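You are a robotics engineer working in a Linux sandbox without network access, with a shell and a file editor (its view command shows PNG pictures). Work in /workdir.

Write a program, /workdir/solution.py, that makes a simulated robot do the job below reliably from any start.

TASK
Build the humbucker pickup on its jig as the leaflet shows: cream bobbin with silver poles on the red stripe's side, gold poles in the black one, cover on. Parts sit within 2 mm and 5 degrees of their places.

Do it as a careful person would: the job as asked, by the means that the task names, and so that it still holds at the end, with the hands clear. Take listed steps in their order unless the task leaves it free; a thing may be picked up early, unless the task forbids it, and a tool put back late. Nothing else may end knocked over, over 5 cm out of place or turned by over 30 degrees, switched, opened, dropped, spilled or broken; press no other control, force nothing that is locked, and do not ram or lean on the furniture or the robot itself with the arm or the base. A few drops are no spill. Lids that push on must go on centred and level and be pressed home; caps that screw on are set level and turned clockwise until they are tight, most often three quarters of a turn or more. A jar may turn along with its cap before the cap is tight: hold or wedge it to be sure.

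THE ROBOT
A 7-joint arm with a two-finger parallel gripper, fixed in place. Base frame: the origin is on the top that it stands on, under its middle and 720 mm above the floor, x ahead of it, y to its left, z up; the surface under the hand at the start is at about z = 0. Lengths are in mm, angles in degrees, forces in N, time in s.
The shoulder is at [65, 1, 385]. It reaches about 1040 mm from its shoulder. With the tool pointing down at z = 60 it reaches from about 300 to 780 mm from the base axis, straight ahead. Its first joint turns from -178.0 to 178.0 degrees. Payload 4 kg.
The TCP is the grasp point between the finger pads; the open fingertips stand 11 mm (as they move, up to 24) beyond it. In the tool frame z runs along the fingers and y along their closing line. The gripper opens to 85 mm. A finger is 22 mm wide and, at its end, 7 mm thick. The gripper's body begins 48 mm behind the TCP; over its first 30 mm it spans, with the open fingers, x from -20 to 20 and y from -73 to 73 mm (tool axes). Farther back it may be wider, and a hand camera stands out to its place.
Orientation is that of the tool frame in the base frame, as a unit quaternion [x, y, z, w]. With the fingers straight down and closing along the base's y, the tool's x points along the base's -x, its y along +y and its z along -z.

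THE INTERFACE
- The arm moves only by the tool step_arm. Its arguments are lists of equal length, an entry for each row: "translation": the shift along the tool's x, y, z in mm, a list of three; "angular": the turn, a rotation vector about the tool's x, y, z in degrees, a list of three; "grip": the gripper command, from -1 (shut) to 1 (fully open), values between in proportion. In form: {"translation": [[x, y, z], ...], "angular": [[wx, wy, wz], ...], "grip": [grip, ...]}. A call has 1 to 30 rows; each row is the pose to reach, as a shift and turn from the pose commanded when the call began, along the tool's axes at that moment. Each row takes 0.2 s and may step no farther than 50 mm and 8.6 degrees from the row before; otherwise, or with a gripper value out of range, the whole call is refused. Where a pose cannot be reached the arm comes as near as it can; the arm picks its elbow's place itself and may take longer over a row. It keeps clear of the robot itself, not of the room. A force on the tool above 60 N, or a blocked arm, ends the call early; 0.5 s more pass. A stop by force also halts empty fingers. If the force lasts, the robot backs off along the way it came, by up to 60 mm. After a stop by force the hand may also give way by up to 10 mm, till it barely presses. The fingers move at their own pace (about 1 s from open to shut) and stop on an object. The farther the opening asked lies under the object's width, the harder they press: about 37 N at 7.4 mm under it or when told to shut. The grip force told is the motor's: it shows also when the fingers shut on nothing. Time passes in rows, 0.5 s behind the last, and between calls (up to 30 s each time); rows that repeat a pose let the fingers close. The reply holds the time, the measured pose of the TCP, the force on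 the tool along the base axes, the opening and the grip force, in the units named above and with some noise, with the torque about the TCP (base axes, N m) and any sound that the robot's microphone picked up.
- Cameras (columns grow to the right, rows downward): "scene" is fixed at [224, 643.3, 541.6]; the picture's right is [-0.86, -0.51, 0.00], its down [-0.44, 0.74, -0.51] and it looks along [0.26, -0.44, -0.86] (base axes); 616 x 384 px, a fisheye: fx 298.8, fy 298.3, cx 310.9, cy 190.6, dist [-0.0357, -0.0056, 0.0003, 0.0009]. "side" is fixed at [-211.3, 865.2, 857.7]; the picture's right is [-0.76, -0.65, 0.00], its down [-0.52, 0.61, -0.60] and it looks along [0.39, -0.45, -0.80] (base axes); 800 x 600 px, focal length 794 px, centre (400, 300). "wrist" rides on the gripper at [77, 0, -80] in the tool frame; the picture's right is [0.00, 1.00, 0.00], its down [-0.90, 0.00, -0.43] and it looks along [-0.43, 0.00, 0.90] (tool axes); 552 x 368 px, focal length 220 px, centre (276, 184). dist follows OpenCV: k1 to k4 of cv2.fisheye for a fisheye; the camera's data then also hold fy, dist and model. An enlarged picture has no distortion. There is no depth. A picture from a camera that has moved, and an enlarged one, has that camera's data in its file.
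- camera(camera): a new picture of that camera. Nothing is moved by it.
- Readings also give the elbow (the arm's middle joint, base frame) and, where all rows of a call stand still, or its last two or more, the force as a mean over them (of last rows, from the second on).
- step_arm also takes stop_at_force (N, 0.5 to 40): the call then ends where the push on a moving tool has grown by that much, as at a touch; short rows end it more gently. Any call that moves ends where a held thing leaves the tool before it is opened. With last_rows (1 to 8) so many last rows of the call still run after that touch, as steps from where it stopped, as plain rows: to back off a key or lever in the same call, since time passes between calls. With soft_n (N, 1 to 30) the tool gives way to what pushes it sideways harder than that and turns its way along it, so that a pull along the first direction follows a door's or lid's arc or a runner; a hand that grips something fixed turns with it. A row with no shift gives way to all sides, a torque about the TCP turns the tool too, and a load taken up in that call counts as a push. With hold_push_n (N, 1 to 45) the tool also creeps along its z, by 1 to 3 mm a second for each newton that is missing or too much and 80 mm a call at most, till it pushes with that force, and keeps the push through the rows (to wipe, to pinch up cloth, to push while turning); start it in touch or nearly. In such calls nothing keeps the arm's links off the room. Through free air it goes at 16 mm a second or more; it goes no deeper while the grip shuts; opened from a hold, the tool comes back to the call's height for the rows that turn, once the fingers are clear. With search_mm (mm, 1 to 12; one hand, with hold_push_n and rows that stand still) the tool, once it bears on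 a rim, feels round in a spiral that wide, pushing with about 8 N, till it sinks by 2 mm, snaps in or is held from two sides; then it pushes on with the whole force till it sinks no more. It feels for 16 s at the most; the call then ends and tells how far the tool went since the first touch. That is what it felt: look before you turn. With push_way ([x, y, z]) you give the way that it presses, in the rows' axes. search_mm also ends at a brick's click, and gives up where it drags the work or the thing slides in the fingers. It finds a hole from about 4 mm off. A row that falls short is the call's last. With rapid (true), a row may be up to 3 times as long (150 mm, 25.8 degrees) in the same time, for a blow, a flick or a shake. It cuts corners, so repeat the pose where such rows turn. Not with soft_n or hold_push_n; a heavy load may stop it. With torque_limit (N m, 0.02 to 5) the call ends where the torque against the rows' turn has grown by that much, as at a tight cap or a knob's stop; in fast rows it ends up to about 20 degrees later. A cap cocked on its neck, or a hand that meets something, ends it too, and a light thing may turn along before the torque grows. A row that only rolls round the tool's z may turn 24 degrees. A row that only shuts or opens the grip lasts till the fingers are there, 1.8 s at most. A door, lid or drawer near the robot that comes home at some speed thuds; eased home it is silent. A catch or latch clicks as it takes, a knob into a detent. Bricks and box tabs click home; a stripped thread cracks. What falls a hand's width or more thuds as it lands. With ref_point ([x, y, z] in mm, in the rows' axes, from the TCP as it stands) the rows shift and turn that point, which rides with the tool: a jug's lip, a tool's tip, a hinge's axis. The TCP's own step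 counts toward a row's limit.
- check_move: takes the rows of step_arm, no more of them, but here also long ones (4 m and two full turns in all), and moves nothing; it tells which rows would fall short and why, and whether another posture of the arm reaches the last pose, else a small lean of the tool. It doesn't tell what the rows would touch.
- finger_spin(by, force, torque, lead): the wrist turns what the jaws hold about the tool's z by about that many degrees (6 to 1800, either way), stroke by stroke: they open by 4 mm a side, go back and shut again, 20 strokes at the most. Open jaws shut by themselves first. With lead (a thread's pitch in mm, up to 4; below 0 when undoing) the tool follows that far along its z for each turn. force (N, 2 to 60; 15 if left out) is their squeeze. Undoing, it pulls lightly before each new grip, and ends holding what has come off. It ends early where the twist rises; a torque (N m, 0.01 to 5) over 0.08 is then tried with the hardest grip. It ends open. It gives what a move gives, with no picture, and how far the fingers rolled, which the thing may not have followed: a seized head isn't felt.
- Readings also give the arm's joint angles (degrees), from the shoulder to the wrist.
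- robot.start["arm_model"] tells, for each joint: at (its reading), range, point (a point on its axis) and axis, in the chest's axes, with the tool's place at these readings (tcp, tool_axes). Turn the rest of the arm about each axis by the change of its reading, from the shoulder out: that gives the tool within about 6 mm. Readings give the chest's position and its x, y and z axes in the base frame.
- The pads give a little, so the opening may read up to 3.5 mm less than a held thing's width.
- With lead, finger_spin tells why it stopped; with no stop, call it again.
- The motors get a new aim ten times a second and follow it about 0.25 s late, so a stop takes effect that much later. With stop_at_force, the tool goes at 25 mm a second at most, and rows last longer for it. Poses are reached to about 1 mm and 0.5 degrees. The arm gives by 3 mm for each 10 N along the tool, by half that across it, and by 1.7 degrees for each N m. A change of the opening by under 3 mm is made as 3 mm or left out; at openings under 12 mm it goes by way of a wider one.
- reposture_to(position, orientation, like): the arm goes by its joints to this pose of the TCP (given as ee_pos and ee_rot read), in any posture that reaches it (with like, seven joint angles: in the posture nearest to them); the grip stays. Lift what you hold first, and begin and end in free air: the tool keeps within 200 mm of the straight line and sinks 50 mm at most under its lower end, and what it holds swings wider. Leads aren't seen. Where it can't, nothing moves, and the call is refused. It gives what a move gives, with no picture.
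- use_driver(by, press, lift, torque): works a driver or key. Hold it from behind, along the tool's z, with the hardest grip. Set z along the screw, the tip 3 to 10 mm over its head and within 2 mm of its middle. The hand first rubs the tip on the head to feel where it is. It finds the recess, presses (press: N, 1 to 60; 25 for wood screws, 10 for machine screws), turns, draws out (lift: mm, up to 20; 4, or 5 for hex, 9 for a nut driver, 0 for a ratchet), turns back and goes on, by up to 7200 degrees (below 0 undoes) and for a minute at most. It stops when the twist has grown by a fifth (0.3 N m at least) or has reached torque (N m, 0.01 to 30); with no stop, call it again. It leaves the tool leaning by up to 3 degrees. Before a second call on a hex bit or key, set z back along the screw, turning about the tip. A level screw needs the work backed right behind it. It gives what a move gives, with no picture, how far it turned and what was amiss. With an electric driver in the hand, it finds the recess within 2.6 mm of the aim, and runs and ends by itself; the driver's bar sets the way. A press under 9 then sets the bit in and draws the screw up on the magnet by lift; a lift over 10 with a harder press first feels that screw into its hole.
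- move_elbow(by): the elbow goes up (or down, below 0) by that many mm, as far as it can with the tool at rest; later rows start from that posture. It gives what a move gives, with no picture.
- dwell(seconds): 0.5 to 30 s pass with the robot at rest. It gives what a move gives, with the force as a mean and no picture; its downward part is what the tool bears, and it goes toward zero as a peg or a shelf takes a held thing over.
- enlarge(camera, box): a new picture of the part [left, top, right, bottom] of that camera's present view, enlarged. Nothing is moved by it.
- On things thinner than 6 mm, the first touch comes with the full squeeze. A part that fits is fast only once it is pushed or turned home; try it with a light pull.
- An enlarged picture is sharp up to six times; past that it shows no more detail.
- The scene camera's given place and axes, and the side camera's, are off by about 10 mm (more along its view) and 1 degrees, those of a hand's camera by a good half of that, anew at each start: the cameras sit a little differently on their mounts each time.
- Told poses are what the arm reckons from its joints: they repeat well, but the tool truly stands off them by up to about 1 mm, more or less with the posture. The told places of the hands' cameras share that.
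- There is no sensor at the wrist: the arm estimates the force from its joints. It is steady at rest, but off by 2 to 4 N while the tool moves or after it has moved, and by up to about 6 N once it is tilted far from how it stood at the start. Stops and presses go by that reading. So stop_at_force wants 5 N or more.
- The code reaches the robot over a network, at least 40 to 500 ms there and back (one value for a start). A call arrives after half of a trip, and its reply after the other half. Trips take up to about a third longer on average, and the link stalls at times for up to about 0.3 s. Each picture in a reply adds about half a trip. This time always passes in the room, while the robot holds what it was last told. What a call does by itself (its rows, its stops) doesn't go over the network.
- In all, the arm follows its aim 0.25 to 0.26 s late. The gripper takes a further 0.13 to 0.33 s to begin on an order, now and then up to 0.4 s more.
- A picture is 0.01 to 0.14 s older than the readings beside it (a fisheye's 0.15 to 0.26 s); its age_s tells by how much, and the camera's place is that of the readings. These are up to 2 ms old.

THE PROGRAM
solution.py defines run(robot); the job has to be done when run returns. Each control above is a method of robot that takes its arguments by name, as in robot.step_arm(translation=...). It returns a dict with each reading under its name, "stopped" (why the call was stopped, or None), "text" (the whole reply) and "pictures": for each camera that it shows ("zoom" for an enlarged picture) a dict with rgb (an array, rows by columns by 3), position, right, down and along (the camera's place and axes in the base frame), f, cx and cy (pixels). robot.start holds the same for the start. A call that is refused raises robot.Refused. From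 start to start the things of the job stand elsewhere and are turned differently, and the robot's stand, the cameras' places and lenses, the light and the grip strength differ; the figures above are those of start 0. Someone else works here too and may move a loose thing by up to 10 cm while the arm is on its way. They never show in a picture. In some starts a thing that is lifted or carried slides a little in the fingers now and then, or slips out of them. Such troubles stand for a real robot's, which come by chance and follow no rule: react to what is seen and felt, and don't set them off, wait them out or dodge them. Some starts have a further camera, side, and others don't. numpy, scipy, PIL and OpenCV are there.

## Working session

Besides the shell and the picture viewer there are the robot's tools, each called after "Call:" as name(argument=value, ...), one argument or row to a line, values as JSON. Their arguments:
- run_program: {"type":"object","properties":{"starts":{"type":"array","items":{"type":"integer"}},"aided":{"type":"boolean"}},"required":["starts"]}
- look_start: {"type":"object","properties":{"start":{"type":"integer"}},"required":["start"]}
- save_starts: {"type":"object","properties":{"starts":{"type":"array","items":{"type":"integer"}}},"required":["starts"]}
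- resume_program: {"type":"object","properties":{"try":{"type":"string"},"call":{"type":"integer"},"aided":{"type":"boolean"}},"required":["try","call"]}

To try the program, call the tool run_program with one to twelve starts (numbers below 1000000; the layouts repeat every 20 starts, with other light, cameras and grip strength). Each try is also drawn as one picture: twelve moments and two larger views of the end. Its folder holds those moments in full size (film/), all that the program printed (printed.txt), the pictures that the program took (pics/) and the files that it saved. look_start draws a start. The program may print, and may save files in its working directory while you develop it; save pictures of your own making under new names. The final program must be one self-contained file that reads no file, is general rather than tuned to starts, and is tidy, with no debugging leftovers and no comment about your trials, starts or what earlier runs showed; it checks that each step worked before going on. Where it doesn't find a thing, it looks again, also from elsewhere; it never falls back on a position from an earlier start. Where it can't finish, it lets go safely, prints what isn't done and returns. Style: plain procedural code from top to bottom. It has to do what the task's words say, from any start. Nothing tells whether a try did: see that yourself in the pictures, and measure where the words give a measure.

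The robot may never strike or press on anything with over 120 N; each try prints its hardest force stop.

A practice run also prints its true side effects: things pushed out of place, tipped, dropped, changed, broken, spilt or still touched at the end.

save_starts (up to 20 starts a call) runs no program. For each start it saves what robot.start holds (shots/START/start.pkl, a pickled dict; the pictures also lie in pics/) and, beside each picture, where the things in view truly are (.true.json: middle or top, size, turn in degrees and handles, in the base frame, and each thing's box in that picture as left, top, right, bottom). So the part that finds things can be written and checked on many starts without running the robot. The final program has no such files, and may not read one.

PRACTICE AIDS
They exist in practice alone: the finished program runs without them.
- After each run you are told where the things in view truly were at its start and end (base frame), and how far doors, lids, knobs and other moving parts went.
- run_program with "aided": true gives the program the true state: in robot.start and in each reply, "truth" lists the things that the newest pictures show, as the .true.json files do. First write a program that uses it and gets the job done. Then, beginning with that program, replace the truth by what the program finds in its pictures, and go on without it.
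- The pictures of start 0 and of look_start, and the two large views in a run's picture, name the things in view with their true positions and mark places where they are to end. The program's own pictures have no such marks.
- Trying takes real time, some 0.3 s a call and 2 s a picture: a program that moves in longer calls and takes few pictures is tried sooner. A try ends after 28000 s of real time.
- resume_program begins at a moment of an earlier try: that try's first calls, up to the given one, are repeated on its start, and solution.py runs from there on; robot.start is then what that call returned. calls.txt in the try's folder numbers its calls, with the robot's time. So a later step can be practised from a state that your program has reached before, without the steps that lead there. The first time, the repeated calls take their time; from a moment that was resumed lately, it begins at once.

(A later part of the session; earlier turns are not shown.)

```bash
cd /workdir && cat src/1_geometry.py src/2_outlines.py src/3_vision.py
```

```text
"""Builds the humbucker pickup on its jig: baseplate, bobbins, silver poles, gold poles, cover.

Lengths are in mm and angles in degrees. A pose is a 4 x 4 matrix in the base frame. A part's
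frame lies in the middle of its top face, with x along its length and z up out of that face.
Things are found by fitting their outlines to the edges in the hand camera's pictures.
"""
from collections import Counter, namedtuple
from contextlib import suppress
from functools import lru_cache
from heapq import heapify, heappop, heappush
from itertools import product
from types import SimpleNamespace

import cv2
import numpy as np
from numpy.linalg import inv, norm
from scipy.optimize import least_squares
from scipy.spatial.transform import Rotation

# ---------------------------------------------------------------- the kit

# Length, width and height by shape; "edgewise" is a bobbin that has come to lie on its side.
SIZE = {"plate": (89.0, 45.8, 3.1), "bobbin": (86.4, 21.0, 14.2), "edgewise": (86.4, 14.2, 21.0),
        "pole": (9.5, 9.5, 19.1), "cover": (91.0, 48.3, 16.0)}
HOLES_X = (-28.6, -9.55, 9.55, 28.6)
ROW_Y, PIN_X, EAR_X = 11.0, 38.85, 51.05
BOARD_TOP, RACK_TOP, RACK_FLOOR, JIG_BASE, JIG_TOP = 9.0, 18.0, 13.0, 20.2, 29.3
RACK_AT, JIG_AT, SLATS_AT = (-175, -52), (0, -10), ((135.2, -60), (194.8, -60))
RACK_HOLES = [(RACK_AT[0] + x, RACK_AT[1] + y) for x in (-54, -18, 18, 54) for y in (-21, 21)]
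LEAFLET_WIDTH, LEAFLET_HEIGHT, LEAFLET_LEAN = 420, 265, 20

# The leaflet's steps: name, shape, and the place of the top face in the jig's frame (stripe at -y).
Step = namedtuple("Step", "name shape place")
STEPS = [Step("baseplate", "plate", (0, 0, 32.4)),
         Step("cream bobbin", "bobbin", (0, -ROW_Y, 46.6)),
         Step("black bobbin", "bobbin", (0, ROW_Y, 46.6)),
         *(Step("silver pole", "pole", (x, -ROW_Y, 51.5)) for x in HOLES_X),
         *(Step("gold pole", "pole", (x, ROW_Y, 51.5)) for x in HOLES_X),
         Step("cover", "cover", (0, 0, 48.6))]

# ---------------------------------------------------------------- the robot

SHOULDER = np.array([60.0, 0.0, 385.0])
WRIST_TO_TCP = 310.0
CAMERA_AT = np.array([77.0, 0.0, -80.0])
FULL_OPENING = 85.0


class Trouble(Exception):
    """A step did not go as planned."""


# ---------------------------------------------------------------- poses

def shift(x=0.0, y=0.0, z=0.0):
    pose = np.eye(4)
    pose[:3, 3] = x, y, z
    return pose


def turn(x=0.0, y=0.0, z=0.0):
    """The pose that turns by this rotation vector."""
    pose = np.eye(4)
    pose[:3, :3] = cv2.Rodrigues(np.radians([x, y, z], dtype=float))[0]
    return pose


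def from_vector(vector):
    return shift(*vector[:3]) @ turn(*vector[3:6])


def to_vector(pose):
    return np.r_[pose[:3, 3], Rotation.from_matrix(pose[:3, :3]).as_rotvec(degrees=True)]


def apply(pose, points):
    return np.asarray(points, float) @ pose[:3, :3].T + pose[:3, 3]


def wrap(angle):
    return (angle + 180) % 360 - 180


def yaw_of(pose):
    return np.degrees(np.arctan2(pose[1, 0], pose[0, 0]))


def tilt_of(pose):
    """The angle between the pose's z axis and the vertical, either way up."""
    return np.degrees(np.arccos(min(1.0, abs(pose[2, 2]))))


def alike(pose, other, distance, angle):
    return norm(pose[:3, 3] - other[:3, 3]) < distance and norm(to_vector(inv(pose) @ other)[3:]) < angle


def middle_of(shape, pose):
    return apply(pose, (0, 0, -SIZE[shape][2] / 2))


def pointing_down(point, yaw):
    return shift(*point) @ turn(z=yaw) @ turn(x=180)


def align(source, target):
    """The least turn that takes one unit vector to another."""
    axis = np.cross(source, target)
    angle = np.degrees(np.arctan2(norm(axis), np.dot(source, target)))
    return turn(*(axis / max(norm(axis), 1e-9) * angle))


# ---------------------------------------------------------------- outlines
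# An outline has a row for each sample of an edge: its point and its direction.

def segment(start, end, count):
    start, end = np.array(start, float), np.array(end, float)
    along = (np.arange(count) + 0.5)[:, None] / count
    return np.c_[start + along * (end - start), np.tile((end - start) / norm(end - start), (count, 1))]


def arc(x, y, z, radius, count, first=0, last=360):
    angle = np.radians(first + (np.arange(count) + 0.5) / count * (last - first))
    cos, sin = np.cos(angle), np.sin(angle)
    return np.c_[x + radius * cos, y + radius * sin, np.full(count, z), -sin, cos, np.zeros(count)]


def rectangle(x, y, z, length, width, corner, spacing):
    a, b = length / 2, width / 2
    sides = [((corner - a, -b), (a - corner, -b)), ((a, corner - b), (a, b - corner)),
             ((a - corner, b), (corner - a, b)), ((-a, b - corner), (-a, corner - b))]
    return np.vstack([segment((x + p[0], y + p[1], z), (x + q[0], y + q[1], z),
                              max(3, int(norm(np.subtract(p, q)) / spacing))) for p, q in sides])


def stadium(z, radius):
    return np.vstack([segment((-32.7 * s, -radius * s, z), (32.7 * s, -radius * s, z), 16) for s in (1, -1)]
                     + [arc(32.7 * s, 0, z, radius, 12, -90 * s, 180 - 90 * s) for s in (1, -1)])


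def faces_eye(rim, eye):
    """How squarely the upright wall under each sample of an anticlockwise rim faces the eye."""
    return (eye[0] - rim[:, 0]) * rim[:, 4] - (eye[1] - rim[:, 1]) * rim[:, 3]


def silhouette(rim, depth, eye):
    """A block's outline against its background: where a wall is in view, it is the wall's foot."""
    rim = rim.copy()
    rim[faces_eye(rim, eye) > 0, 2] -= depth
    return rim


JIG_RIM = rectangle(0, 0, JIG_BASE - 0.3, 150, 90, 4, 5)
JIG_STRIPE = rectangle(0, -37.1, JIG_BASE, 91.0, 9.5, 1, 2.5)
JIG_PLATFORM = rectangle(0, 0, JIG_TOP, 115.5, 29.3, 2, 5)
BOARD_RIM = rectangle(0, 0, BOARD_TOP, 520, 200, 4, 12)
RACK_RIM = rectangle(*RACK_AT, RACK_TOP, 140.3, 75, 5, 6)
PLATE_RIM = np.vstack(
    [segment((-40 * s, -22.9 * s, 0), (40 * s, -22.9 * s, 0), 16) for s in (1, -1)]
    + [segment((44.5 * s, a * s, 0), (44.5 * s, (a + 12) * s, 0), 5) for s in (1, -1) for a in (-19, 7)]
    + [arc(EAR_X * s, 0, 0, 5.3, 10, -90 * s, 180 - 90 * s) for s in (1, -1)]
    + [segment((x, y, 0), (x - np.sign(y) * 5, y, 0), 3)
       for x, y in ((46, -5.3), (51, 5.3), (-51, -5.3), (-46, 5.3))])
PLATE_HOLES = np.vstack([arc(EAR_X * s, 0, 0, 2.3, 12) for s in (1, -1)])
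BOBBIN_HOLES = np.vstack([arc(x, 0, 0, 4.9, 16) for x in HOLES_X])
BOBBIN_FACE = np.vstack([stadium(0, 10.5), BOBBIN_HOLES] + [arc(PIN_X * s, 0, 0, 1.75, 8) for s in (1, -1)])
WINDING_FOOT = stadium(-12.6, 9.3)
FLANGES = np.vstack([stadium(z, 10.5) for z in (0, -2.2, -12, -14.2)])
WINDING_ENDS = np.vstack([segment((x, 0, -2.5), (x, 0, -11.7), 10) for x in (-42, 42)])
COVER_RIM = rectangle(0, 0, 0, 91, 48.3, 4, 3.5)
COVER_HOLES = np.vstack([arc(x, y, 0, 5.2, 12) for x in HOLES_X for y in (-ROW_Y, ROW_Y)])
POLE_RADIUS, POLE_FACE, CHAMFER = 4.75, 4.05, 0.75
POLE_RING = arc(0, 0, 0, 1, 24)
POLE_HOLE = arc(0, 0, -4.9, 4.9, 32)
POLE_TOP = np.vstack([arc(0, 0, 0, POLE_FACE, 32), arc(0, 0, -CHAMFER, POLE_RADIUS, 32)])


def pole_outline(eye):
    """The edges of a chamfered cylinder that can be seen from the eye."""
    length = SIZE["pole"][2]
    outward = POLE_RING[:, :3]
    edges = []
    for end, up in ((0.0, 1.0), (-length, -1.0)):
        axis = np.array([0, 0, up])
        bevel = (outward + axis) / np.sqrt(2)
        for radius, z, face in ((POLE_FACE, end, axis), (POLE_RADIUS, end - up * CHAMFER, outward)):
            points = outward * radius + [0, 0, z]
            seen = np.maximum(((eye - points) * bevel).sum(1), ((eye - points) * face).sum(1)) > 0
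            edges.append(np.c_[points, POLE_RING[:, 3:]][seen])
    spread = np.degrees(np.arccos(POLE_RADIUS / max(norm(eye[:2]), POLE_RADIUS)))
    return np.vstack(edges + [pole_lines(eye, (-spread, spread), 14)])


def pole_lines(eye, angles, count):
    """Lines along a pole's side, at these angles from where it faces the eye."""
    angles = np.arctan2(eye[1], eye[0]) + np.radians(np.repeat(angles, count))
    lines = np.zeros((len(angles), 6))
    lines[:, 0], lines[:, 1], lines[:, 5] = POLE_RADIUS * np.cos(angles), POLE_RADIUS * np.sin(angles), 1
    lines[:, 2] = np.resize(np.linspace(-1.7, 1.7 - SIZE["pole"][2], count), len(angles))
    return lines


def outline(shape, eye):
    """The edges to look for from this eye, both in the shape's own frame.

    A shape is a name, or a list of names with their poses."""
    if isinstance(shape, list):
        return np.vstack([transformed(pose, outline(piece, apply(inv(pose), eye))) for piece, pose in shape])
    if shape == "streaks":
        return pole_lines(eye, (-45, -22, 0, 22, 45), 8)
    if shape == "pole top":
        return POLE_TOP
    if shape == "hole":
        return POLE_HOLE
    if shape == "pole":
        return pole_outline(eye)
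    if shape == "bobbin":
        return np.vstack([BOBBIN_FACE, WINDING_FOOT[faces_eye(WINDING_FOOT, eye) > 0.18 * eye[2]]])
    if shape == "flanges":
        holes = [transformed(shift(z=z), BOBBIN_HOLES) for z, up in ((0, 1), (-14.2, -1))
                 if (eye[2] - z) * up > 0.17 * norm(eye)]
        return np.vstack([FLANGES[faces_eye(FLANGES, eye) > 0.3 * norm(eye)], WINDING_ENDS, *holes])
    if shape == "edgewise":
        return outline([("flanges", shift(0, 7.1, -10.5) @ turn(x=-90))], eye)
    if shape == "plate":
        return np.vstack([silhouette(PLATE_RIM, 2.8, eye), PLATE_HOLES])
    if shape == "cover":
        return np.vstack([silhouette(COVER_RIM, 15.7, eye), COVER_HOLES])
    if shape == "board":
        return np.vstack([BOARD_RIM, silhouette(RACK_RIM, RACK_TOP - BOARD_TOP, eye)])
    base = np.vstack([silhouette(JIG_RIM, JIG_BASE - BOARD_TOP - 0.5, eye), JIG_STRIPE])
    return np.vstack([base, JIG_PLATFORM]) if shape == "bare jig" else base


def transformed(pose, edges):
    return np.c_[apply(pose, edges[:, :3]), edges[:, 3:] @ pose[:3, :3].T]


# ---------------------------------------------------------------- pictures

def make_view(picture, mount=np.eye(4), tool=None, opening=None):
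    """A picture with its camera's pose; mount corrects the told pose, tool places the fingers."""
    told = shift(*picture["position"])
    axes = np.array([picture["right"], picture["down"], picture["along"]], float).T
    told[:3, :3] = Rotation.from_matrix(axes).as_matrix()
    rgb = np.asarray(picture["rgb"], np.float32)
    logs = np.log(cv2.GaussianBlur(rgb, (0, 0), 0.8) + 25)
    mixing = np.array([[0.33, 0.33, 0.33], [0.7, 0, -0.7], [-0.6, 1.2, -0.6]], np.float32)
    return SimpleNamespace(
        rgb=rgb, tones=logs @ mixing.T, told=told, pose=told @ mount, tool=tool, opening=opening,
        focal=np.array([picture["f"], picture.get("fy", picture["f"])]),
        centre=np.array([picture["cx"], picture["cy"]]) - 0.5,
        fisheye=picture["dist"] if picture.get("model") == "fisheye" else None)


def to_pixels(view, points):
    """Where points given in the camera's frame lie in the picture."""
    flat = points[..., :2] / np.maximum(points[..., 2:], 1.0)
    if view.fisheye is not None:
        radius = np.maximum(norm(flat, axis=-1, keepdims=True), 1e-9)
        angle = np.arctan(radius)
        flat = flat / radius * angle * np.polyval([*view.fisheye[::-1], 1], angle ** 2)
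    return view.centre + view.focal * flat


def sample(image, pixels, border=cv2.BORDER_REPLICATE):
    grid = np.clip(pixels, -1e4, 1e4).astype(np.float32).reshape(len(pixels), -1, 2)
    values = cv2.remap(image, grid, None, cv2.INTER_LINEAR, borderMode=border)
    return values.reshape(*pixels.shape[:-1], -1)


def tip_reach(opening):
    """How far the fingertips stand beyond the TCP."""
    return float(np.interp(opening, [10, 21, 46, 65, 85], [24.2, 24.0, 21.5, 17.7, 11.0]))


@lru_cache
def finger_boxes(opening):
    """The fingers and the gripper's body, as pairs of corners in the tool's frame."""
    tip, y = tip_reach(opening), opening / 2
    one = [((-11, y, tip - 38), (11, y + 7, tip)),
           ((-11, y + 7, tip - 38), (11, y + 13, tip - 13)),
           ((-14, y, tip - 62), (14, y + 30, tip - 36))]
    other = [((low[0], -high[1], low[2]), (high[0], -low[1], high[2])) for low, high in one]
    return np.array(one + other + [((-20, -52 - y / 2, -80), (20, 52 + y / 2, -42))], float)


def in_sight(view, points):
    """Which of these points (base frame) lie in the picture and are not hidden by the hand."""
    pixels = to_pixels(view, apply(inv(view.pose), points))
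    seen = ((pixels > 3) & (pixels < np.array(view.rgb.shape[1::-1]) - 4)).all(-1)
    if view.tool is not None:
        into = inv(view.tool)
        eye, boxes = apply(into, view.pose[:3, 3]), finger_boxes(view.opening)
        rays = apply(into, points)[..., None, :] - eye + 1e-9
        a, b = (boxes[:, 0] - 0.7 - eye) / rays, (boxes[:, 1] + 0.7 - eye) / rays
        seen &= (np.maximum(np.minimum(a, b).max(-1), 0) > np.minimum(np.maximum(a, b).min(-1), 1)).all(-1)
    return seen


def colour_at(view, points):
    """The median colour of those of the points that are in sight, or None."""
    points = points[in_sight(view, points)]
    if len(points) < 3:
        return None
    return np.median(sample(view.rgb, to_pixels(view, apply(inv(view.pose), points))), axis=0)


# ---------------------------------------------------------------- fitting an outline

def visible_edges(view, shape, pose, hidden=None):
    """The shape's edges that this view can show, in the shape's frame, and their share of all."""
    eye = apply(inv(pose), view.pose[:3, 3])
    edges = outline(shape, eye)
    rays = edges[:, :3] - eye
    endwise = np.abs((rays * edges[:, 3:]).sum(1)) / norm(rays, axis=1) > 0.97
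    points = apply(pose, edges[:, :3])
    keep = in_sight(view, points) & ~endwise
    if hidden is not None:
        keep &= ~hidden(view.pose[:3, 3], points)
    return edges[keep], keep.mean()


def edge_profiles(view, edges, offsets):
    """The picture's contrast across and along each edge (camera frame) at these offsets in pixels."""
    pixels = to_pixels(view, edges[:, :3])
    along = to_pixels(view, edges[:, :3] + 0.01 * edges[:, 3:]) - pixels
    along /= np.maximum(norm(along, axis=1, keepdims=True), 1e-9)
    across = along[:, ::-1] * [1, -1]
    grid = pixels[:, None] + offsets[:, None] * across[:, None]

    def tones(sideways, lengthways):
        return sample(view.tones, grid + (sideways * across + lengthways * along)[:, None])

    a, b, c, d = tones(0.8, 1), tones(0.8, -1), tones(-0.8, 1), tones(-0.8, -1)
    return pixels, across, norm(a + b - c - d, axis=2) / 2, 0.8 * norm(a + c - b - d, axis=2) / 2


def nearest_edges(view, edges, reach):
    """For each edge sample: the likeliest picture edge within reach, its normal and a weight."""
    span = max(1.5, reach * view.focal[0] / np.median(edges[:, 2]))
    offsets = np.linspace(-span, span, 2 * int(min(np.ceil(span * 1.5), 20)) + 1)
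    pixels, across, crosswise, lengthwise = edge_profiles(view, edges, offsets)
    contrast = np.maximum(crosswise - lengthwise, 0)
    before, here, after = contrast[:, :-2], contrast[:, 1:-1], contrast[:, 2:]
    merit = np.sqrt(here) * (here >= before) * (here >= after) * np.exp(-(offsets[1:-1] / span) ** 2)
    best = np.arange(len(edges)), merit.argmax(1)
    bend = np.minimum(before[best] - 2 * here[best] + after[best], -1e-6)
    fraction = np.clip((before[best] - after[best]) / (2 * bend), -0.5, 0.5)
    found = offsets[1:-1][best[1]] + fraction * (offsets[1] - offsets[0])
    weight = here[best] ** 2 / (here[best] ** 2 + 0.03 ** 2) * (merit[best] > 0)
    return pixels + found[:, None] * across, across, weight


def support(shape, pose, views, hidden=None):
    """How well the pictures bear out the outline, in all its directions: 0 for chance, 1 at best."""
    scores = []
    for view in views:
        edges, share = visible_edges(view, shape, pose, hidden)
        if share < 0.35:
            continue
        edges = transformed(inv(view.pose) @ pose, edges)
        slack = max(0.7, 0.25 * view.focal[0] / np.median(edges[:, 2]))
        _, across, *contrasts = edge_profiles(view, edges, np.array([-slack, 0, slack]))
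        crosswise, lengthwise = np.square(contrasts).mean(2)
        agreement = (crosswise - lengthwise) / (crosswise + lengthwise + 0.04 ** 2)
        parallel = np.abs(across @ across.T) > 0.8
        scores.append((agreement.mean() + (parallel @ agreement / np.maximum(parallel.sum(1), 1)).min()) / 2)
    return float(np.mean(scores)) if scores else 0.0


def fit(shape, guess, views, spread, reaches, frame=None, hidden=None):
    """The pose near this guess that lays the shape's outline on the pictures' edges, and its support.

    spread holds the expected shifts along and turns about the axes of frame (the guess's own);
    reaches tells, round by round, how far from the outline an edge is looked for."""
    frame = guess if frame is None else frame
    local = inv(frame) @ guess
    steps = np.diag(spread)[np.array(spread) > 0]
    change = np.zeros(len(steps))
    for reach in reaches:
        poses = np.array([frame @ from_vector(nudged @ steps) @ local
                          for nudged in [change, *(change + 0.01 * np.eye(len(steps)))]])
        errors, slopes, weights = [], [], []
        for view in views:
            edges, _ = visible_edges(view, shape, poses[0], hidden)
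            if len(edges) < 8:
                continue
            seen_at = inv(view.pose) @ poses
            targets, across, weight = nearest_edges(view, transformed(seen_at[0], edges), reach)
            points = edges[:, :3] @ seen_at[:, :3, :3].transpose(0, 2, 1) + seen_at[:, None, :3, 3]
            misses = ((to_pixels(view, points) - targets) * across).sum(2) * points[0, :, 2] / view.focal[0]
            errors.append(misses[0])
            slopes.append((misses[1:] - misses[0]).T / 0.01)
            weights.append(weight)
        if not errors:
            break
        errors, slopes, weights = np.concatenate(errors), np.vstack(slopes), np.concatenate(weights)
        step = np.zeros(len(steps))
        for width in (reach, 0.7 * reach, 0.5 * reach, 0.5 * reach):
            trust = weights / (1 + ((errors + slopes @ step) / width) ** 2) ** 2 / (0.3 + 0.5 * reach) ** 2
            step = -np.linalg.solve(slopes.T @ (trust[:, None] * slopes) + np.eye(len(steps)),
                                    slopes.T @ (trust * errors) + change)
        change = change + step
    pose = frame @ from_vector(change @ steps) @ local
    return pose, support(shape, pose, views, hidden)


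def best_fit(shape, guesses, views, spread, reaches, frame=None, hidden=None):
    """The fit from the first guess, unless another guess leads to a clearly better one."""
    best = fit(shape, guesses[0], views, spread, reaches, frame, hidden)
    to_beat = best[1] + 0.12
    for guess in guesses[1:]:
        if to_beat > 0.8:
            break
        other = fit(shape, guess, views, spread, reaches, frame, hidden)
        if other[1] > to_beat:
            best, to_beat = other, other[1]
    return best


# ---------------------------------------------------------------- searching a plane

def plan_grid(frame, half_size, step, z):
    """A level grid of points (base frame) round the origin of frame."""
    x, y = (np.arange(-int(half / step), int(half / step) + 1) * step for half in half_size)
    grid = apply(frame, np.stack([*np.meshgrid(x, y), np.zeros((len(y), len(x)))], axis=-1))
    grid[..., 2] = z
    return grid


def plan_view(view, image, grid):
    """The image as it would look from above if all of it lay at the grid's height."""
    local = apply(inv(view.pose), grid)
    ratio = norm(grid[0, 1] - grid[0, 0]) * view.focal[0] / max(np.median(local[..., 2]), 50)
    if ratio > 1.3:
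        image = cv2.GaussianBlur(image, (0, 0), 0.4 * ratio)
    seen = cv2.resize(in_sight(view, grid[::4, ::4]).astype(np.float32), grid.shape[1::-1]) > 0.99
    return sample(image, to_pixels(view, local)), seen


def edge_field(view, grid):
    """Edge strength times the doubled direction of the gradient, as complex numbers on the grid."""
    tones, seen = plan_view(view, view.tones, grid)
    slope = (cv2.Sobel(tones, cv2.CV_32F, 1, 0) + 1j * cv2.Sobel(tones, cv2.CV_32F, 0, 1)) / 4
    field = (slope ** 2).sum(2)
    return field / (np.abs(field) + 0.06 ** 2) * seen, seen


def softened(field, sigma):
    return cv2.GaussianBlur(field.real, (0, 0), sigma) + 1j * cv2.GaussianBlur(field.imag, (0, 0), sigma)


def match(field, edges, step, yaws):
    """For each grid point, the best agreement of the outline with the field, and the yaw for it."""
    radius = int(norm(edges[:, :2], axis=1).max() / step) + 2
    size = [cv2.getOptimalDFTSize(n + radius) for n in np.maximum(field.shape, radius + 2)]
    spectrum = np.fft.fft2(field.astype(np.complex64), size)
    best, best_yaw = np.full(field.shape, -1.0), np.zeros(field.shape)
    for yaw in yaws:
        turned = transformed(turn(z=yaw), edges)
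        cells = np.round(-turned[:, :2] / step).astype(int)
        kernel = np.zeros(size, np.complex64)
        np.add.at(kernel, (cells[:, 1], cells[:, 0]), -(turned[:, 3] - 1j * turned[:, 4]) ** 2 / len(edges))
        score = np.fft.ifft2(spectrum * np.fft.fft2(kernel)).real[:field.shape[0], :field.shape[1]]
        best_yaw[score > best] = yaw
        best = np.maximum(best, score)
    return best, best_yaw


def peaks(score, spacing, least, most):
    """The highest grid points, at least spacing cells apart."""
    score, found = score.astype(np.float32), []
    while len(found) < most and score.max() > least:
        row, column = np.unravel_index(score.argmax(), score.shape)
        found.append((row, column))
        cv2.circle(score, (int(column), int(row)), int(spacing), -1, -1)
    return found
```

```bash
cd /workdir && cat src/4_room.py src/5_motion.py src/6_station.py
```

```text
# ---------------------------------------------------------------- what stands in the hand's way

def block(top, size, rounding=0.0):
    """An obstacle: the pose of its top face, its size, and the radius of its upright edges."""
    middle, half = top @ shift(z=-size[2] / 2), np.array(size) / 2
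    return SimpleNamespace(into=inv(middle), half=half, rounding=rounding,
                           top=middle[2, 3] + np.abs(middle[2, :3]) @ half)


def part_blocks(shape, pose):
    blocks = [block(pose, SIZE[shape], {"pole": POLE_RADIUS, "bobbin": 10.5}.get(shape, 2.0))]
    if shape == "plate":
        blocks.append(block(pose, (113, 10.6, 3.1), 5))
        blocks += [block(pose @ shift(x, y, 10), (4.4, 4.4, 10), 2.2)
                   for x in (-PIN_X, PIN_X) for y in (-ROW_Y, ROW_Y)]
    return blocks


def fixtures(cell):
    """The table, the board with its rack and slats, the jig and the leaflet."""
    blocks = [block(np.eye(4), (4000, 4000, 100))]
    if cell.board is not None:
        blocks += [block(cell.board @ shift(z=BOARD_TOP), (520, 200, BOARD_TOP)),
                   block(cell.board @ shift(*RACK_AT, RACK_TOP), (140.3, 75, 9)),
                   block(cell.jig @ shift(z=JIG_BASE), (150, 90, JIG_BASE - BOARD_TOP)),
                   block(cell.jig @ shift(z=JIG_TOP), (115.5, 29.3, JIG_TOP - JIG_BASE))]
        blocks += [block(cell.board @ shift(*slat, RACK_TOP), (7.4, 28.8, 9)) for slat in SLATS_AT]
        blocks += [block(cell.jig @ shift(x, 0, 38), (5, 5, 9), 2.5) for x in (-EAR_X, EAR_X)]
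    if cell.leaflet is not None:
        slant = LEAFLET_HEIGHT / np.cos(np.radians(LEAFLET_LEAN))
        face = cell.leaflet @ turn(x=90 - LEAFLET_LEAN) @ shift(0, slant / 2, 4)
        blocks.append(block(face, (LEAFLET_WIDTH + 16, slant + 10, 90)))
    return blocks


def obstacles(cell, without=None):
    parts = [part for part in cell.loose + cell.built if part is not without]
    return fixtures(cell) + [b for part in parts for b in part_blocks(part.shape, part.pose)]


def distances(blocks, points):
    """How far each point is from the nearest block; negative inside one."""
    nearest = np.full(points.shape[:-1], np.inf)
    for b in blocks:
        over = np.abs(apply(b.into, points)) - b.half
        x, y = over[..., 0] + b.rounding, over[..., 1] + b.rounding
        side = np.hypot(np.maximum(x, 0), np.maximum(y, 0)) + np.minimum(np.maximum(x, y), 0) - b.rounding
        gap = np.hypot(np.maximum(side, 0), np.maximum(over[..., 2], 0))
        nearest = np.minimum(nearest, gap + np.minimum(np.maximum(side, over[..., 2]), 0))
    return nearest


def box_points(low, high, spacing):
    axes = [np.linspace(a, b, int(np.ceil((b - a) / spacing)) + 1) for a, b in zip(low, high)]
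    points = np.stack(np.meshgrid(*axes), axis=-1).reshape(-1, 3)
    return points[(np.isclose(points, low) | np.isclose(points, high)).any(1)]


@lru_cache
def hand_balls(opening, spacing=4.0):
    """The hand as balls in the tool's frame: rows of centre and radius."""
    groups = []
    for index, (low, high) in enumerate(finger_boxes(opening)):
        pad = index in (0, 3)
        groups.append((box_points(low, high, spacing if pad else 2.5 * spacing), 0 if pad else 2))
    camera = apply(shift(*CAMERA_AT) @ turn(y=-25.5), box_points((-13, -13, -26), (13, 13, 0), 13))
    groups += [(camera, 8), (box_points((40, -46, -170), (78, 46, -118), 24), 10),
               (box_points((-58, -18, -145), (-40, 18, -105), 24), 10),
               (np.array([(0, 0, z) for z in range(-330, -100, 20)]), 56)]
    return np.vstack([np.c_[points, np.full(len(points), radius)] for points, radius in groups])


def load_balls(shape, in_hand, spacing=10.0):
    length, width, height = SIZE[shape]
    length = 113 if shape == "plate" else length
    points = box_points((-length / 2, -width / 2, -height), (length / 2, width / 2, 0), spacing)
    return np.c_[apply(in_hand, points), np.zeros(len(points))]


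def clearance(blocks, balls, poses):
    """The least gap between the balls and the blocks over these tool poses, up to 30 mm."""
    poses = np.asarray(poses).reshape(-1, 4, 4)
    points = (balls[:, :3] @ poses[:, :3, :3].transpose(0, 2, 1) + poses[:, None, :3, 3]).reshape(-1, 3)
    radii = np.tile(balls[:, 3], len(poses))
    soles, least = points[:, 2] - radii, 30.0
    for b in blocks:
        near = soles < b.top + least
        if near.any():
            least = min(least, (distances([b], points[near]) - radii[near]).min())
    return float(least)


def hidden_by(parts):
    """A test for the points that these parts hide from an eye."""
    blocks = [b for part in parts for b in part_blocks(part.shape, part.pose)[:2]]

    def hidden(eye, points):
        rays = (eye - points) / norm(eye - points, axis=1, keepdims=True)
        return distances(blocks, points[:, None] + np.arange(2, 80, 2.5)[:, None] * rays[:, None]).min(1) < 0.5

    return hidden


def floor_height(cell, points):
    """The height of the fixed surface under each of these points."""
    on_board, on_jig = apply(inv(cell.board), points)[..., :2], apply(inv(cell.jig), points)[..., :2]
    height = np.zeros(points.shape[:-1])
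    for place, half, top in ((on_board, (260, 100), BOARD_TOP), (on_board - RACK_AT, (70, 37.5), RACK_TOP),
                             *((on_board - slat, (3.7, 14.4), RACK_TOP) for slat in SLATS_AT),
                             (on_jig, (75, 45), JIG_BASE), (on_jig, (57.7, 14.6), JIG_TOP)):
        height[(np.abs(place) < half).all(-1)] = top
    for hole in RACK_HOLES:
        height[norm(on_board - hole, axis=-1) < 3] = RACK_FLOOR
    return height


def covered_height(cell, points):
    """The height of the top of the baseplate, bobbin or cover over each point; 0 where there is none."""
    height = np.zeros(points.shape[:-1])
    for part in cell.loose + cell.built:
        if part.shape != "pole":
            plan = shift(*middle_of(part.shape, part.pose)) @ turn(z=yaw_of(part.pose))
            inside = (np.abs(apply(inv(plan), points)[..., :2]) < np.array(SIZE[part.shape][:2]) / 2).all(-1)
            height[inside] = np.maximum(height[inside], round(part.pose[2, 3]))
    return height


def behind_leaflet(cell, points):
    local = apply(inv(cell.leaflet), points)
    return (local[..., 1] > -3) & (np.abs(local[..., 0]) < LEAFLET_WIDTH / 2 + 10)


# ---------------------------------------------------------------- moving

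def note(cell, reply):
    """Keeps the readings of a reply."""
    cell.tool = shift(*reply["ee_pos"])
    cell.tool[:3, :3] = Rotation.from_quat(reply["ee_rot"]).as_matrix()
    cell.reading = reply
    return reply


def as_rows(cell, poses):
    rows = np.array([to_vector(inv(cell.aim) @ pose) for pose in poses])
    for before, row in zip(rows, rows[1:]):
        if norm(row[3:] - before[3:]) > 180:
            row[3:] *= 1 - 360 / max(norm(row[3:]), 1e-6)
    return dict(translation=rows[:, :3].tolist(), angular=rows[:, 3:].tolist(),
                grip=[2 * cell.opening / FULL_OPENING - 1] * len(rows))


def send(cell, poses, **options):
    """Runs the poses as rows and tells why they were stopped, if they were.

    Rows count from the commanded pose, which is not told: it is carried along and averaged with
    the readings, which scatter round it."""
    for first in range(0, len(poses), 20):
        chunk = poses[first:first + 20]
        reply = note(cell, cell.robot.step_arm(**as_rows(cell, chunk), **options))
        miss = to_vector(inv(chunk[-1]) @ cell.tool)
        unloaded = norm(reply["force"]) < 7
        fell_short = norm(miss[:3]) > (4 if unloaded else 20) or norm(miss[3:]) > 4
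        if reply["stopped"] or fell_short or "hold_push_n" in options:
            cell.aim, cell.readings = cell.tool, 1
            return reply["stopped"] or ("the arm fell short" if fell_short else None)
        cell.readings += 1
        cell.aim = chunk[-1] @ from_vector(miss * max(0.15, 1 / cell.readings) * unloaded)
    return None


def line_to(start, goal, step, swing=6.0):
    change = to_vector(inv(start) @ goal)
    count = int(np.ceil(max(norm(change[:3]) / step, norm(change[3:]) / swing, 1e-6)))
    return [start @ from_vector(change * (k + 1) / count) for k in range(count)]


def glide(cell, goal, step=12.0, **options):
    """Goes straight to a pose near by."""
    return send(cell, line_to(cell.aim, goal, step) + [goal], **options)


def set_opening(cell, opening):
    cell.opening = float(np.clip(opening, 0, FULL_OPENING))
    if abs(cell.reading["grip_width"] - cell.opening) > 1:
        send(cell, [cell.aim] * 4)


def rise(cell, height):
    """Backs straight up until the TCP is at least this high."""
    if cell.aim[2, 3] < height:
        glide(cell, shift(z=height - cell.aim[2, 3]) @ cell.aim, 25)


def to_polar(pose):
    """Radius, bearing and height of the TCP, the tool's lean, and its yaw from straight outward."""
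    x, y, z = pose[:3, 3] - [*SHOULDER[:2], 0]
    bearing = np.degrees(np.arctan2(y, x))
    local = turn(z=-bearing) @ pose
    lean = align(np.array([0.0, 0.0, -1.0]), local[:3, 2])
    return np.r_[np.hypot(x, y), bearing, z, to_vector(lean)[3:5], yaw_of(inv(lean) @ local)]


def from_polar(polar):
    radius, bearing, z, lean_x, lean_y, yaw = polar
    return (shift(*SHOULDER[:2]) @ turn(z=bearing) @ shift(radius, 0, z) @ turn(lean_x, lean_y)
            @ pointing_down((0, 0, 0), yaw))


def strain(pose, slack=0.0):
    """How awkward the pose is for the arm: 0 when easy, infinite when out of reach."""
    stretch = norm(apply(pose, (0, 0, -WRIST_TO_TCP)) - SHOULDER)
    _, _, _, lean_x, lean_y, yaw = to_polar(pose)
    if not 262 - slack < stretch < 716 + slack or abs(yaw) > 155 + slack:
        return np.inf
    return (max(0, 290 - stretch, stretch - 690) / 30 + max(0, abs(yaw) + abs(lean_x) / 2 - 90) / 30
            + max(0, -lean_y - 30) * max(0, stretch - 600) / 3000)


def sweep(start, goal, step):
    """The poses on a way round the shoulder, on which the wrist never passes its stop."""
    a, b = to_polar(start), to_polar(goal)
    change = b - a
    length = norm([change[0], np.radians(change[1]) * max(a[0], b[0]), change[2]])
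    swing = norm(change[3:5]) + abs(change[5]) + abs(change[1])
    count = int(np.ceil(max(length / step, swing / 7.5, 1e-6)))
    return [from_polar(a + change * (k + 1) / count) for k in range(count)]


def route(cell, goal):
    """The lowest free way to the goal, as rows; None if there is none."""
    start, blocks = cell.aim, obstacles(cell)
    balls = hand_balls(round(cell.reading["grip_width"]), 8)
    if cell.held:
        balls = np.vstack([balls, load_balls(cell.held.shape, cell.held.in_hand)])
    needed = min(9.0, clearance(blocks, balls, [start, goal]) - 0.7)
    step = 22 if cell.held else 40
    front = np.zeros(3) if cell.board is None else -cell.board[:3, 1]
    lowest = min(start[2, 3], goal[2, 3])
    for lift, pull in product((None, 0, 15, 30, 50, 80, 130, 220), (0, 60, 130)):
        if lift is None and (pull or cell.held or lowest < 100):
            continue
        stops = [start, goal]
        if lift is not None:
            level = max(start[2, 3], goal[2, 3], lowest + lift)
            raised = [shift(z=level - end[2, 3]) @ end for end in stops]
            stops = [start, raised[0], *[shift(*front * pull) @ end for end in raised], raised[1], goal]
        legs = [(a, b) for a, b in zip(stops, stops[1:]) if not np.allclose(a, b, atol=1e-3)]
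        checked = [goal] + [pose for a, b in legs for pose in sweep(a, b, 12)]
        if all(strain(pose, 12) < np.inf or norm(pose - start) < 60 for pose in checked) \
                and clearance(blocks, balls, checked) > needed:
            return [pose for a, b in legs for pose in sweep(a, b, step) + [b]] or [goal]
    return None


def arm_can(cell, poses):
    """Asks the robot whether it gets through these poses."""
    stride = int(np.ceil(len(poses) / 28))
    try:
        return "fall short" not in cell.robot.check_move(**as_rows(cell, poses[::-stride][::-1]))["text"]
    except cell.robot.Refused:
        return False


def swing_to(cell, bearing):
    """Turns the arm to this bearing, high over the bench; over the robot's mast if that is in the way."""
    rise(cell, 340)
    away = to_polar(cell.aim)[1]
    away += 30 * np.sign(away - bearing)
    past = np.clip(bearing, away - 80, away + 80)
    over = [(420, away, 340, 0, 0, 0), (460, away, 1050, 0, -90, 0), (460, past, 1050, 0, -90, 0),
            (420, past, 340, 0, 0, 0)]
    for polars in ([(420, bearing, 340, 0, 0, 0)], over):
        stops = [cell.aim] + [from_polar(polar) for polar in polars]
        rows = [pose for a, b in zip(stops, stops[1:]) for pose in sweep(a, b, 40) + [b]]
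        if arm_can(cell, rows):
            send(cell, rows)
            return


def raise_elbow(cell):
    """Brings an elbow that has swung aside back over the arm, where it leaves the wrist most room."""
    arm = apply(cell.tool, (0, 0, -WRIST_TO_TCP)) - SHOULDER
    elbow = np.array(cell.reading["elbow"]) - SHOULDER
    side = np.cross(arm, (0, 0, 1))
    if abs(elbow @ side) > 0.5 * norm(np.cross(arm, elbow)) * norm(side) / norm(arm):
        note(cell, cell.robot.move_elbow(by=150))
        cell.aim, cell.readings = cell.tool, 1


def travel(cell, plans):
    """Goes to the stop of the first plan that the arm can follow to its goal, and returns that plan."""
    raise_elbow(cell)
    barred = []
    for plan in plans:
        if any(alike(plan.goal, goal, 25, 7) for goal in barred):
            continue
        rows = route(cell, plan.stop)
        if rows is not None and arm_can(cell, rows + [plan.goal]):
            stopped = send(cell, rows + [plan.stop])
            if stopped:
                raise Trouble(f"a move was stopped: {stopped}")
            return plan
        barred.append(plan.goal)
        if len(barred) == 30:
            break
    raise Trouble("no free way was found")


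def cheapest(plans, surcharge):
    """The plans in the order of their cost plus a surcharge, which is worked out only where needed."""
    queue = [(plan.cost, index, False) for index, plan in enumerate(plans)]
    heapify(queue)
    while queue and queue[0][0] < np.inf:
        cost, index, complete = heappop(queue)
        if complete:
            yield plans[index]
        else:
            heappush(queue, (cost + surcharge(plans[index]), index, True))


# ---------------------------------------------------------------- looking

NOMINAL_MOUNT = shift(*CAMERA_AT) @ turn(y=-25.47) @ turn(z=90)


def hand_camera(cell, tool):
    """A stand-in for the view that the hand's camera has at this tool pose."""
    return SimpleNamespace(**{**vars(cell.lens), "pose": tool @ NOMINAL_MOUNT @ cell.mount,
                              "tool": tool, "opening": cell.reading["grip_width"]})


def snap(cell, corners):
    """A picture from the hand's camera, enlarged so that these points fill it."""
    camera = hand_camera(cell, cell.tool)
    size = np.array(camera.rgb.shape[1::-1], float)
    pixels = np.clip(to_pixels(camera, apply(inv(camera.pose), corners)) + 0.5, 0, size)
    half = size / 2 * np.clip((np.ptp(pixels, axis=0) / size).max(), 1 / 6, 1)
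    middle = np.clip((pixels.min(0) + pixels.max(0)) / 2, half, size - half)
    box = np.r_[middle - half, middle + half].round(1).tolist()
    picture = cell.robot.enlarge(camera="wrist", box=box)["pictures"]["zoom"]
    return make_view(picture, cell.mount, cell.tool, cell.reading["grip_width"])


def corners_of(frame, half_size):
    return apply(frame, [(x * half_size[0], y * half_size[1], 0) for x in (-1, 1) for y in (-1, 1)])


def viewpoints(cell, corners, offset, yaws):
    """Plans for tool poses, easiest first, that show the corners from about this offset to their middle."""
    middle = corners.mean(0)
    outward = np.r_[middle[:2] - SHOULDER[:2], 0]
    outward /= norm(outward)
    plans = []
    for (rank, yaw), lean, move, farther in product(enumerate(yaws), (0, -12, 12, -24, 24),
                                                    (0, -0.2, 0.2, -0.4, 0.4), (1, 1.3, 1.7)):
        facing = turn(*np.cross(outward, (0, 0, 1)) * lean) @ pointing_down((0, 0, 0), yaw)
        back = turn(z=yaw)[:3, 0] * 0.18 * offset[2]
        tool = shift(*middle + (offset + back + outward * move * offset[2]) * farther) @ facing @ shift(*-CAMERA_AT)
        cost = strain(tool) + rank * 0.3 + abs(lean) / 15 + abs(move) * 4 + (farther - 1) * 4
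        plans.append(SimpleNamespace(cost=cost, stop=tool, goal=tool))
    blocks, balls = obstacles(cell), hand_balls(cell.opening, 8)

    def surcharge(plan):
        usable = in_sight(hand_camera(cell, plan.stop), corners).all() and clearance(blocks, balls, plan.stop) > 12
        return 0 if usable else np.inf

    return cheapest(plans, surcharge)


def look(cell, frame, half_size, offset, yaws):
    corners = corners_of(frame, half_size)
    travel(cell, viewpoints(cell, corners, np.array(offset, float), yaws))
    return snap(cell, corners)


def look_twice(cell, frame, half_size, height, slant=0.35):
    """Two views of a level patch, from over either end of it; from a side where an end is out of reach."""
    yaw = yaw_of(frame)
    yaws = sorted((yaw - 90, yaw + 90), key=lambda option: abs(wrap(option - yaw_of(cell.aim))))
    ends = sorted((-slant, slant), key=lambda end: norm(apply(frame, (end * height, 0, 0)) - cell.aim[:3, 3]))
    views = []
    for x, y in [(end, 0) for end in ends] + [(0, 1.5 * slant), (0, -1.5 * slant)]:
        try:
            views.append(look(cell, frame, half_size, frame[:3, :3] @ (x, y, 1) * height, yaws + [yaw, yaw + 180]))
        except Trouble:
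            rise(cell, 150)
        if len(views) == 2:
            return views
    raise Trouble("no free way to a viewpoint was found")


# ---------------------------------------------------------------- the jig, the board, the leaflet

STRIPE_POINTS = segment((-35, -37.1, JIG_BASE), (35, -37.1, JIG_BASE), 9)[:, :3]


def redness(view, jig):
    colour = colour_at(view, apply(jig, STRIPE_POINTS))
    return 0.0 if colour is None else (colour[0] - 2 * colour[1] + colour[2]) / (colour.sum() + 20)


def jig_candidates(view, frame, half_size, step):
    """Scores and poses of jig-like rectangles with a red stripe, the best first."""
    grid = plan_grid(frame, half_size, step, JIG_BASE)
    field = softened(edge_field(view, grid)[0], 0.8)
    score, yaws = match(field, np.vstack([JIG_RIM, JIG_STRIPE[::2], JIG_PLATFORM]), step, range(0, 360, 4))
    found = []
    for index in peaks(score, 8 / step, 0.15, 15):
        jig = shift(*grid[index][:2]) @ turn(z=yaw_of(frame) + yaws[index])
        red = max(redness(view, jig @ shift(y=y)) for y in (-4, 0, 4))
        if red > 0.15:
            found.append((score[index] + min(red, 0.35), jig))
    return sorted(found, key=lambda candidate: -candidate[0])


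def jig_guesses(cell):
    """Where the jig may be: from the first pictures, then from the hand's camera all round."""
    found = [candidate for picture in cell.robot.start["pictures"].values()
             for candidate in jig_candidates(make_view(picture), shift(250), (550, 750), 2.5)[:2]]
    for _, jig in sorted(found, key=lambda candidate: -candidate[0])[:3]:
        yield jig
    bearing = to_polar(cell.aim)[1]
    for target in sorted(range(-120, 121, 40), key=lambda option: abs(option - bearing)):
        swing_to(cell, target)
        frame = shift(*cell.aim[:2, 3]) @ turn(z=target)
        view = snap(cell, corners_of(frame, (250, 400)))
        for _, jig in jig_candidates(view, frame, (330, 450), 2.0)[:1]:
            yield jig


def find_leaflet(view, board):
    """The pose of the middle of the leaflet's front foot: the edge where wood turns to paper."""
    paper = np.log(view.rgb[..., 2] + 25)
    best = 0.0, board @ shift(0, 140)
    for yaw in np.arange(-20, 20.1, 0.5):
        frame = board @ shift(0, 180) @ turn(z=yaw)
        grid = plan_grid(frame, (400, 70), 2.0, 0.0)
        plan, seen = plan_view(view, paper, grid)
        step = np.clip(plan[3:, :, 0] - plan[:-3, :, 0], 0, 0.4) * seen[3:] * seen[:-3]
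        score = cv2.blur(step, (LEAFLET_WIDTH // 2, 2), borderType=cv2.BORDER_CONSTANT)
        row, column = np.unravel_index(score.argmax(), score.shape)
        if score[row, column] > max(best[0], 0.15):
            best = score[row, column], shift(*grid[row + 1, column]) @ turn(z=yaw_of(frame))
    return best[1]


def jig_in_view(view, guess):
    """The jig's pose in the frame of a camera whose own place is known only roughly."""
    results = []
    for _, jig in jig_candidates(view, guess, (115, 90), 1.2)[:2]:
        ray = apply(jig, (0, 0, JIG_BASE)) - view.pose[:3, 3]
        results += [fit("bare jig", shift(*ray / norm(ray) * depth) @ jig, [view], (6, 6, 10, 1.5, 1.5, 3),
                        (7, 5, 3, 2, 1.5, 1)) for depth in (0, -10, 10)]
    jig, quality = max(results, key=lambda result: result[1], default=(guess, 0))
    if quality < 0.5:
        raise Trouble("the jig is not clear in a picture")
    return inv(view.pose) @ jig


def calibrate(cell, views):
    """Finds the camera's true seat on the hand, and the jig, from views all round the jig."""
    corners = corners_of(shift(z=JIG_BASE), (75, 45))
    rays = [apply(jig_in_view(view, cell.jig), corners) for view in views]

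    def poses(change):
        return cell.mount @ from_vector(change), cell.jig @ shift(*change[6:8]) @ turn(z=change[8])

    def misses(change):
        mount, jig = poses(change)
        seen = [apply(inv(view.told @ mount) @ jig, corners) for view in views]
        off = [(a / a[:, 2:] - b / b[:, 2:])[:, :2] * b[:, 2:] for a, b in zip(seen, rays)]
        return np.r_[np.ravel(off), change[:6] / (6, 6, 8, 0.6, 0.6, 0.6)]

    result = least_squares(misses, np.zeros(9))
    if np.abs(result.fun[:-6]).max() > 3.5:
        raise Trouble("the views of the jig do not agree")
    cell.mount, cell.jig = poses(result.x)
    for view in views:
        view.pose = view.told @ cell.mount


def find_station(cell):
    """Finds the jig, the board and the leaflet, and calibrates the hand's camera on the jig."""
    set_opening(cell, FULL_OPENING)
    for guess in jig_guesses(cell):
        swing_to(cell, to_polar(guess)[1])
        try:
            yaw = yaw_of(guess)
            overview = look(cell, guess @ shift(0, 45), (300, 165), guess[:3, 1] * 10 + (0, 0, 400),
                            (yaw - 90, yaw + 90))
            seen = jig_candidates(overview, guess, (150, 120), 1.5)
            if not seen or seen[0][0] < 0.6:
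                continue
            cell.jig = seen[0][1]
            cell.board = cell.jig @ shift(*np.negative(JIG_AT))
            cell.leaflet = find_leaflet(overview, cell.board)
            bearing = to_polar(cell.jig)[1]
            side = np.sign(to_polar(cell.aim)[5])
            views = [look(cell, cell.jig @ shift(z=JIG_BASE), (90, 60), (0, 0, 185),
                          [bearing + side * (yaw + more) for more in (0, -20, 20)]) for yaw in (120, 40, -40, -120)]
            views += look_twice(cell, cell.jig @ shift(z=JIG_BASE), (90, 60), 240, 0.7)
            calibrate(cell, views + [overview])
            cell.board = fit("board", cell.jig @ shift(*np.negative(JIG_AT)), [overview],
                             (10, 10, 0, 0, 0, 3), (8, 5, 3, 2, 1.5))[0]
            cell.leaflet = find_leaflet(overview, cell.board)
            return
        except Trouble:
            cell.jig = cell.board = cell.leaflet = None
    raise Trouble("the jig was not found")


def new_cell(robot):
    """All that is known of the workplace."""
    cell = SimpleNamespace(robot=robot, opening=FULL_OPENING, readings=1, mount=np.eye(4),
                           lens=make_view(robot.start["pictures"]["wrist"]),
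                           jig=None, board=None, leaflet=None, loose=[], built=[], held=None,
                           surveys=0, looked_at=[], mishaps=[], doubt=None)
    note(cell, robot.start)
    cell.aim = cell.tool
    return cell
```

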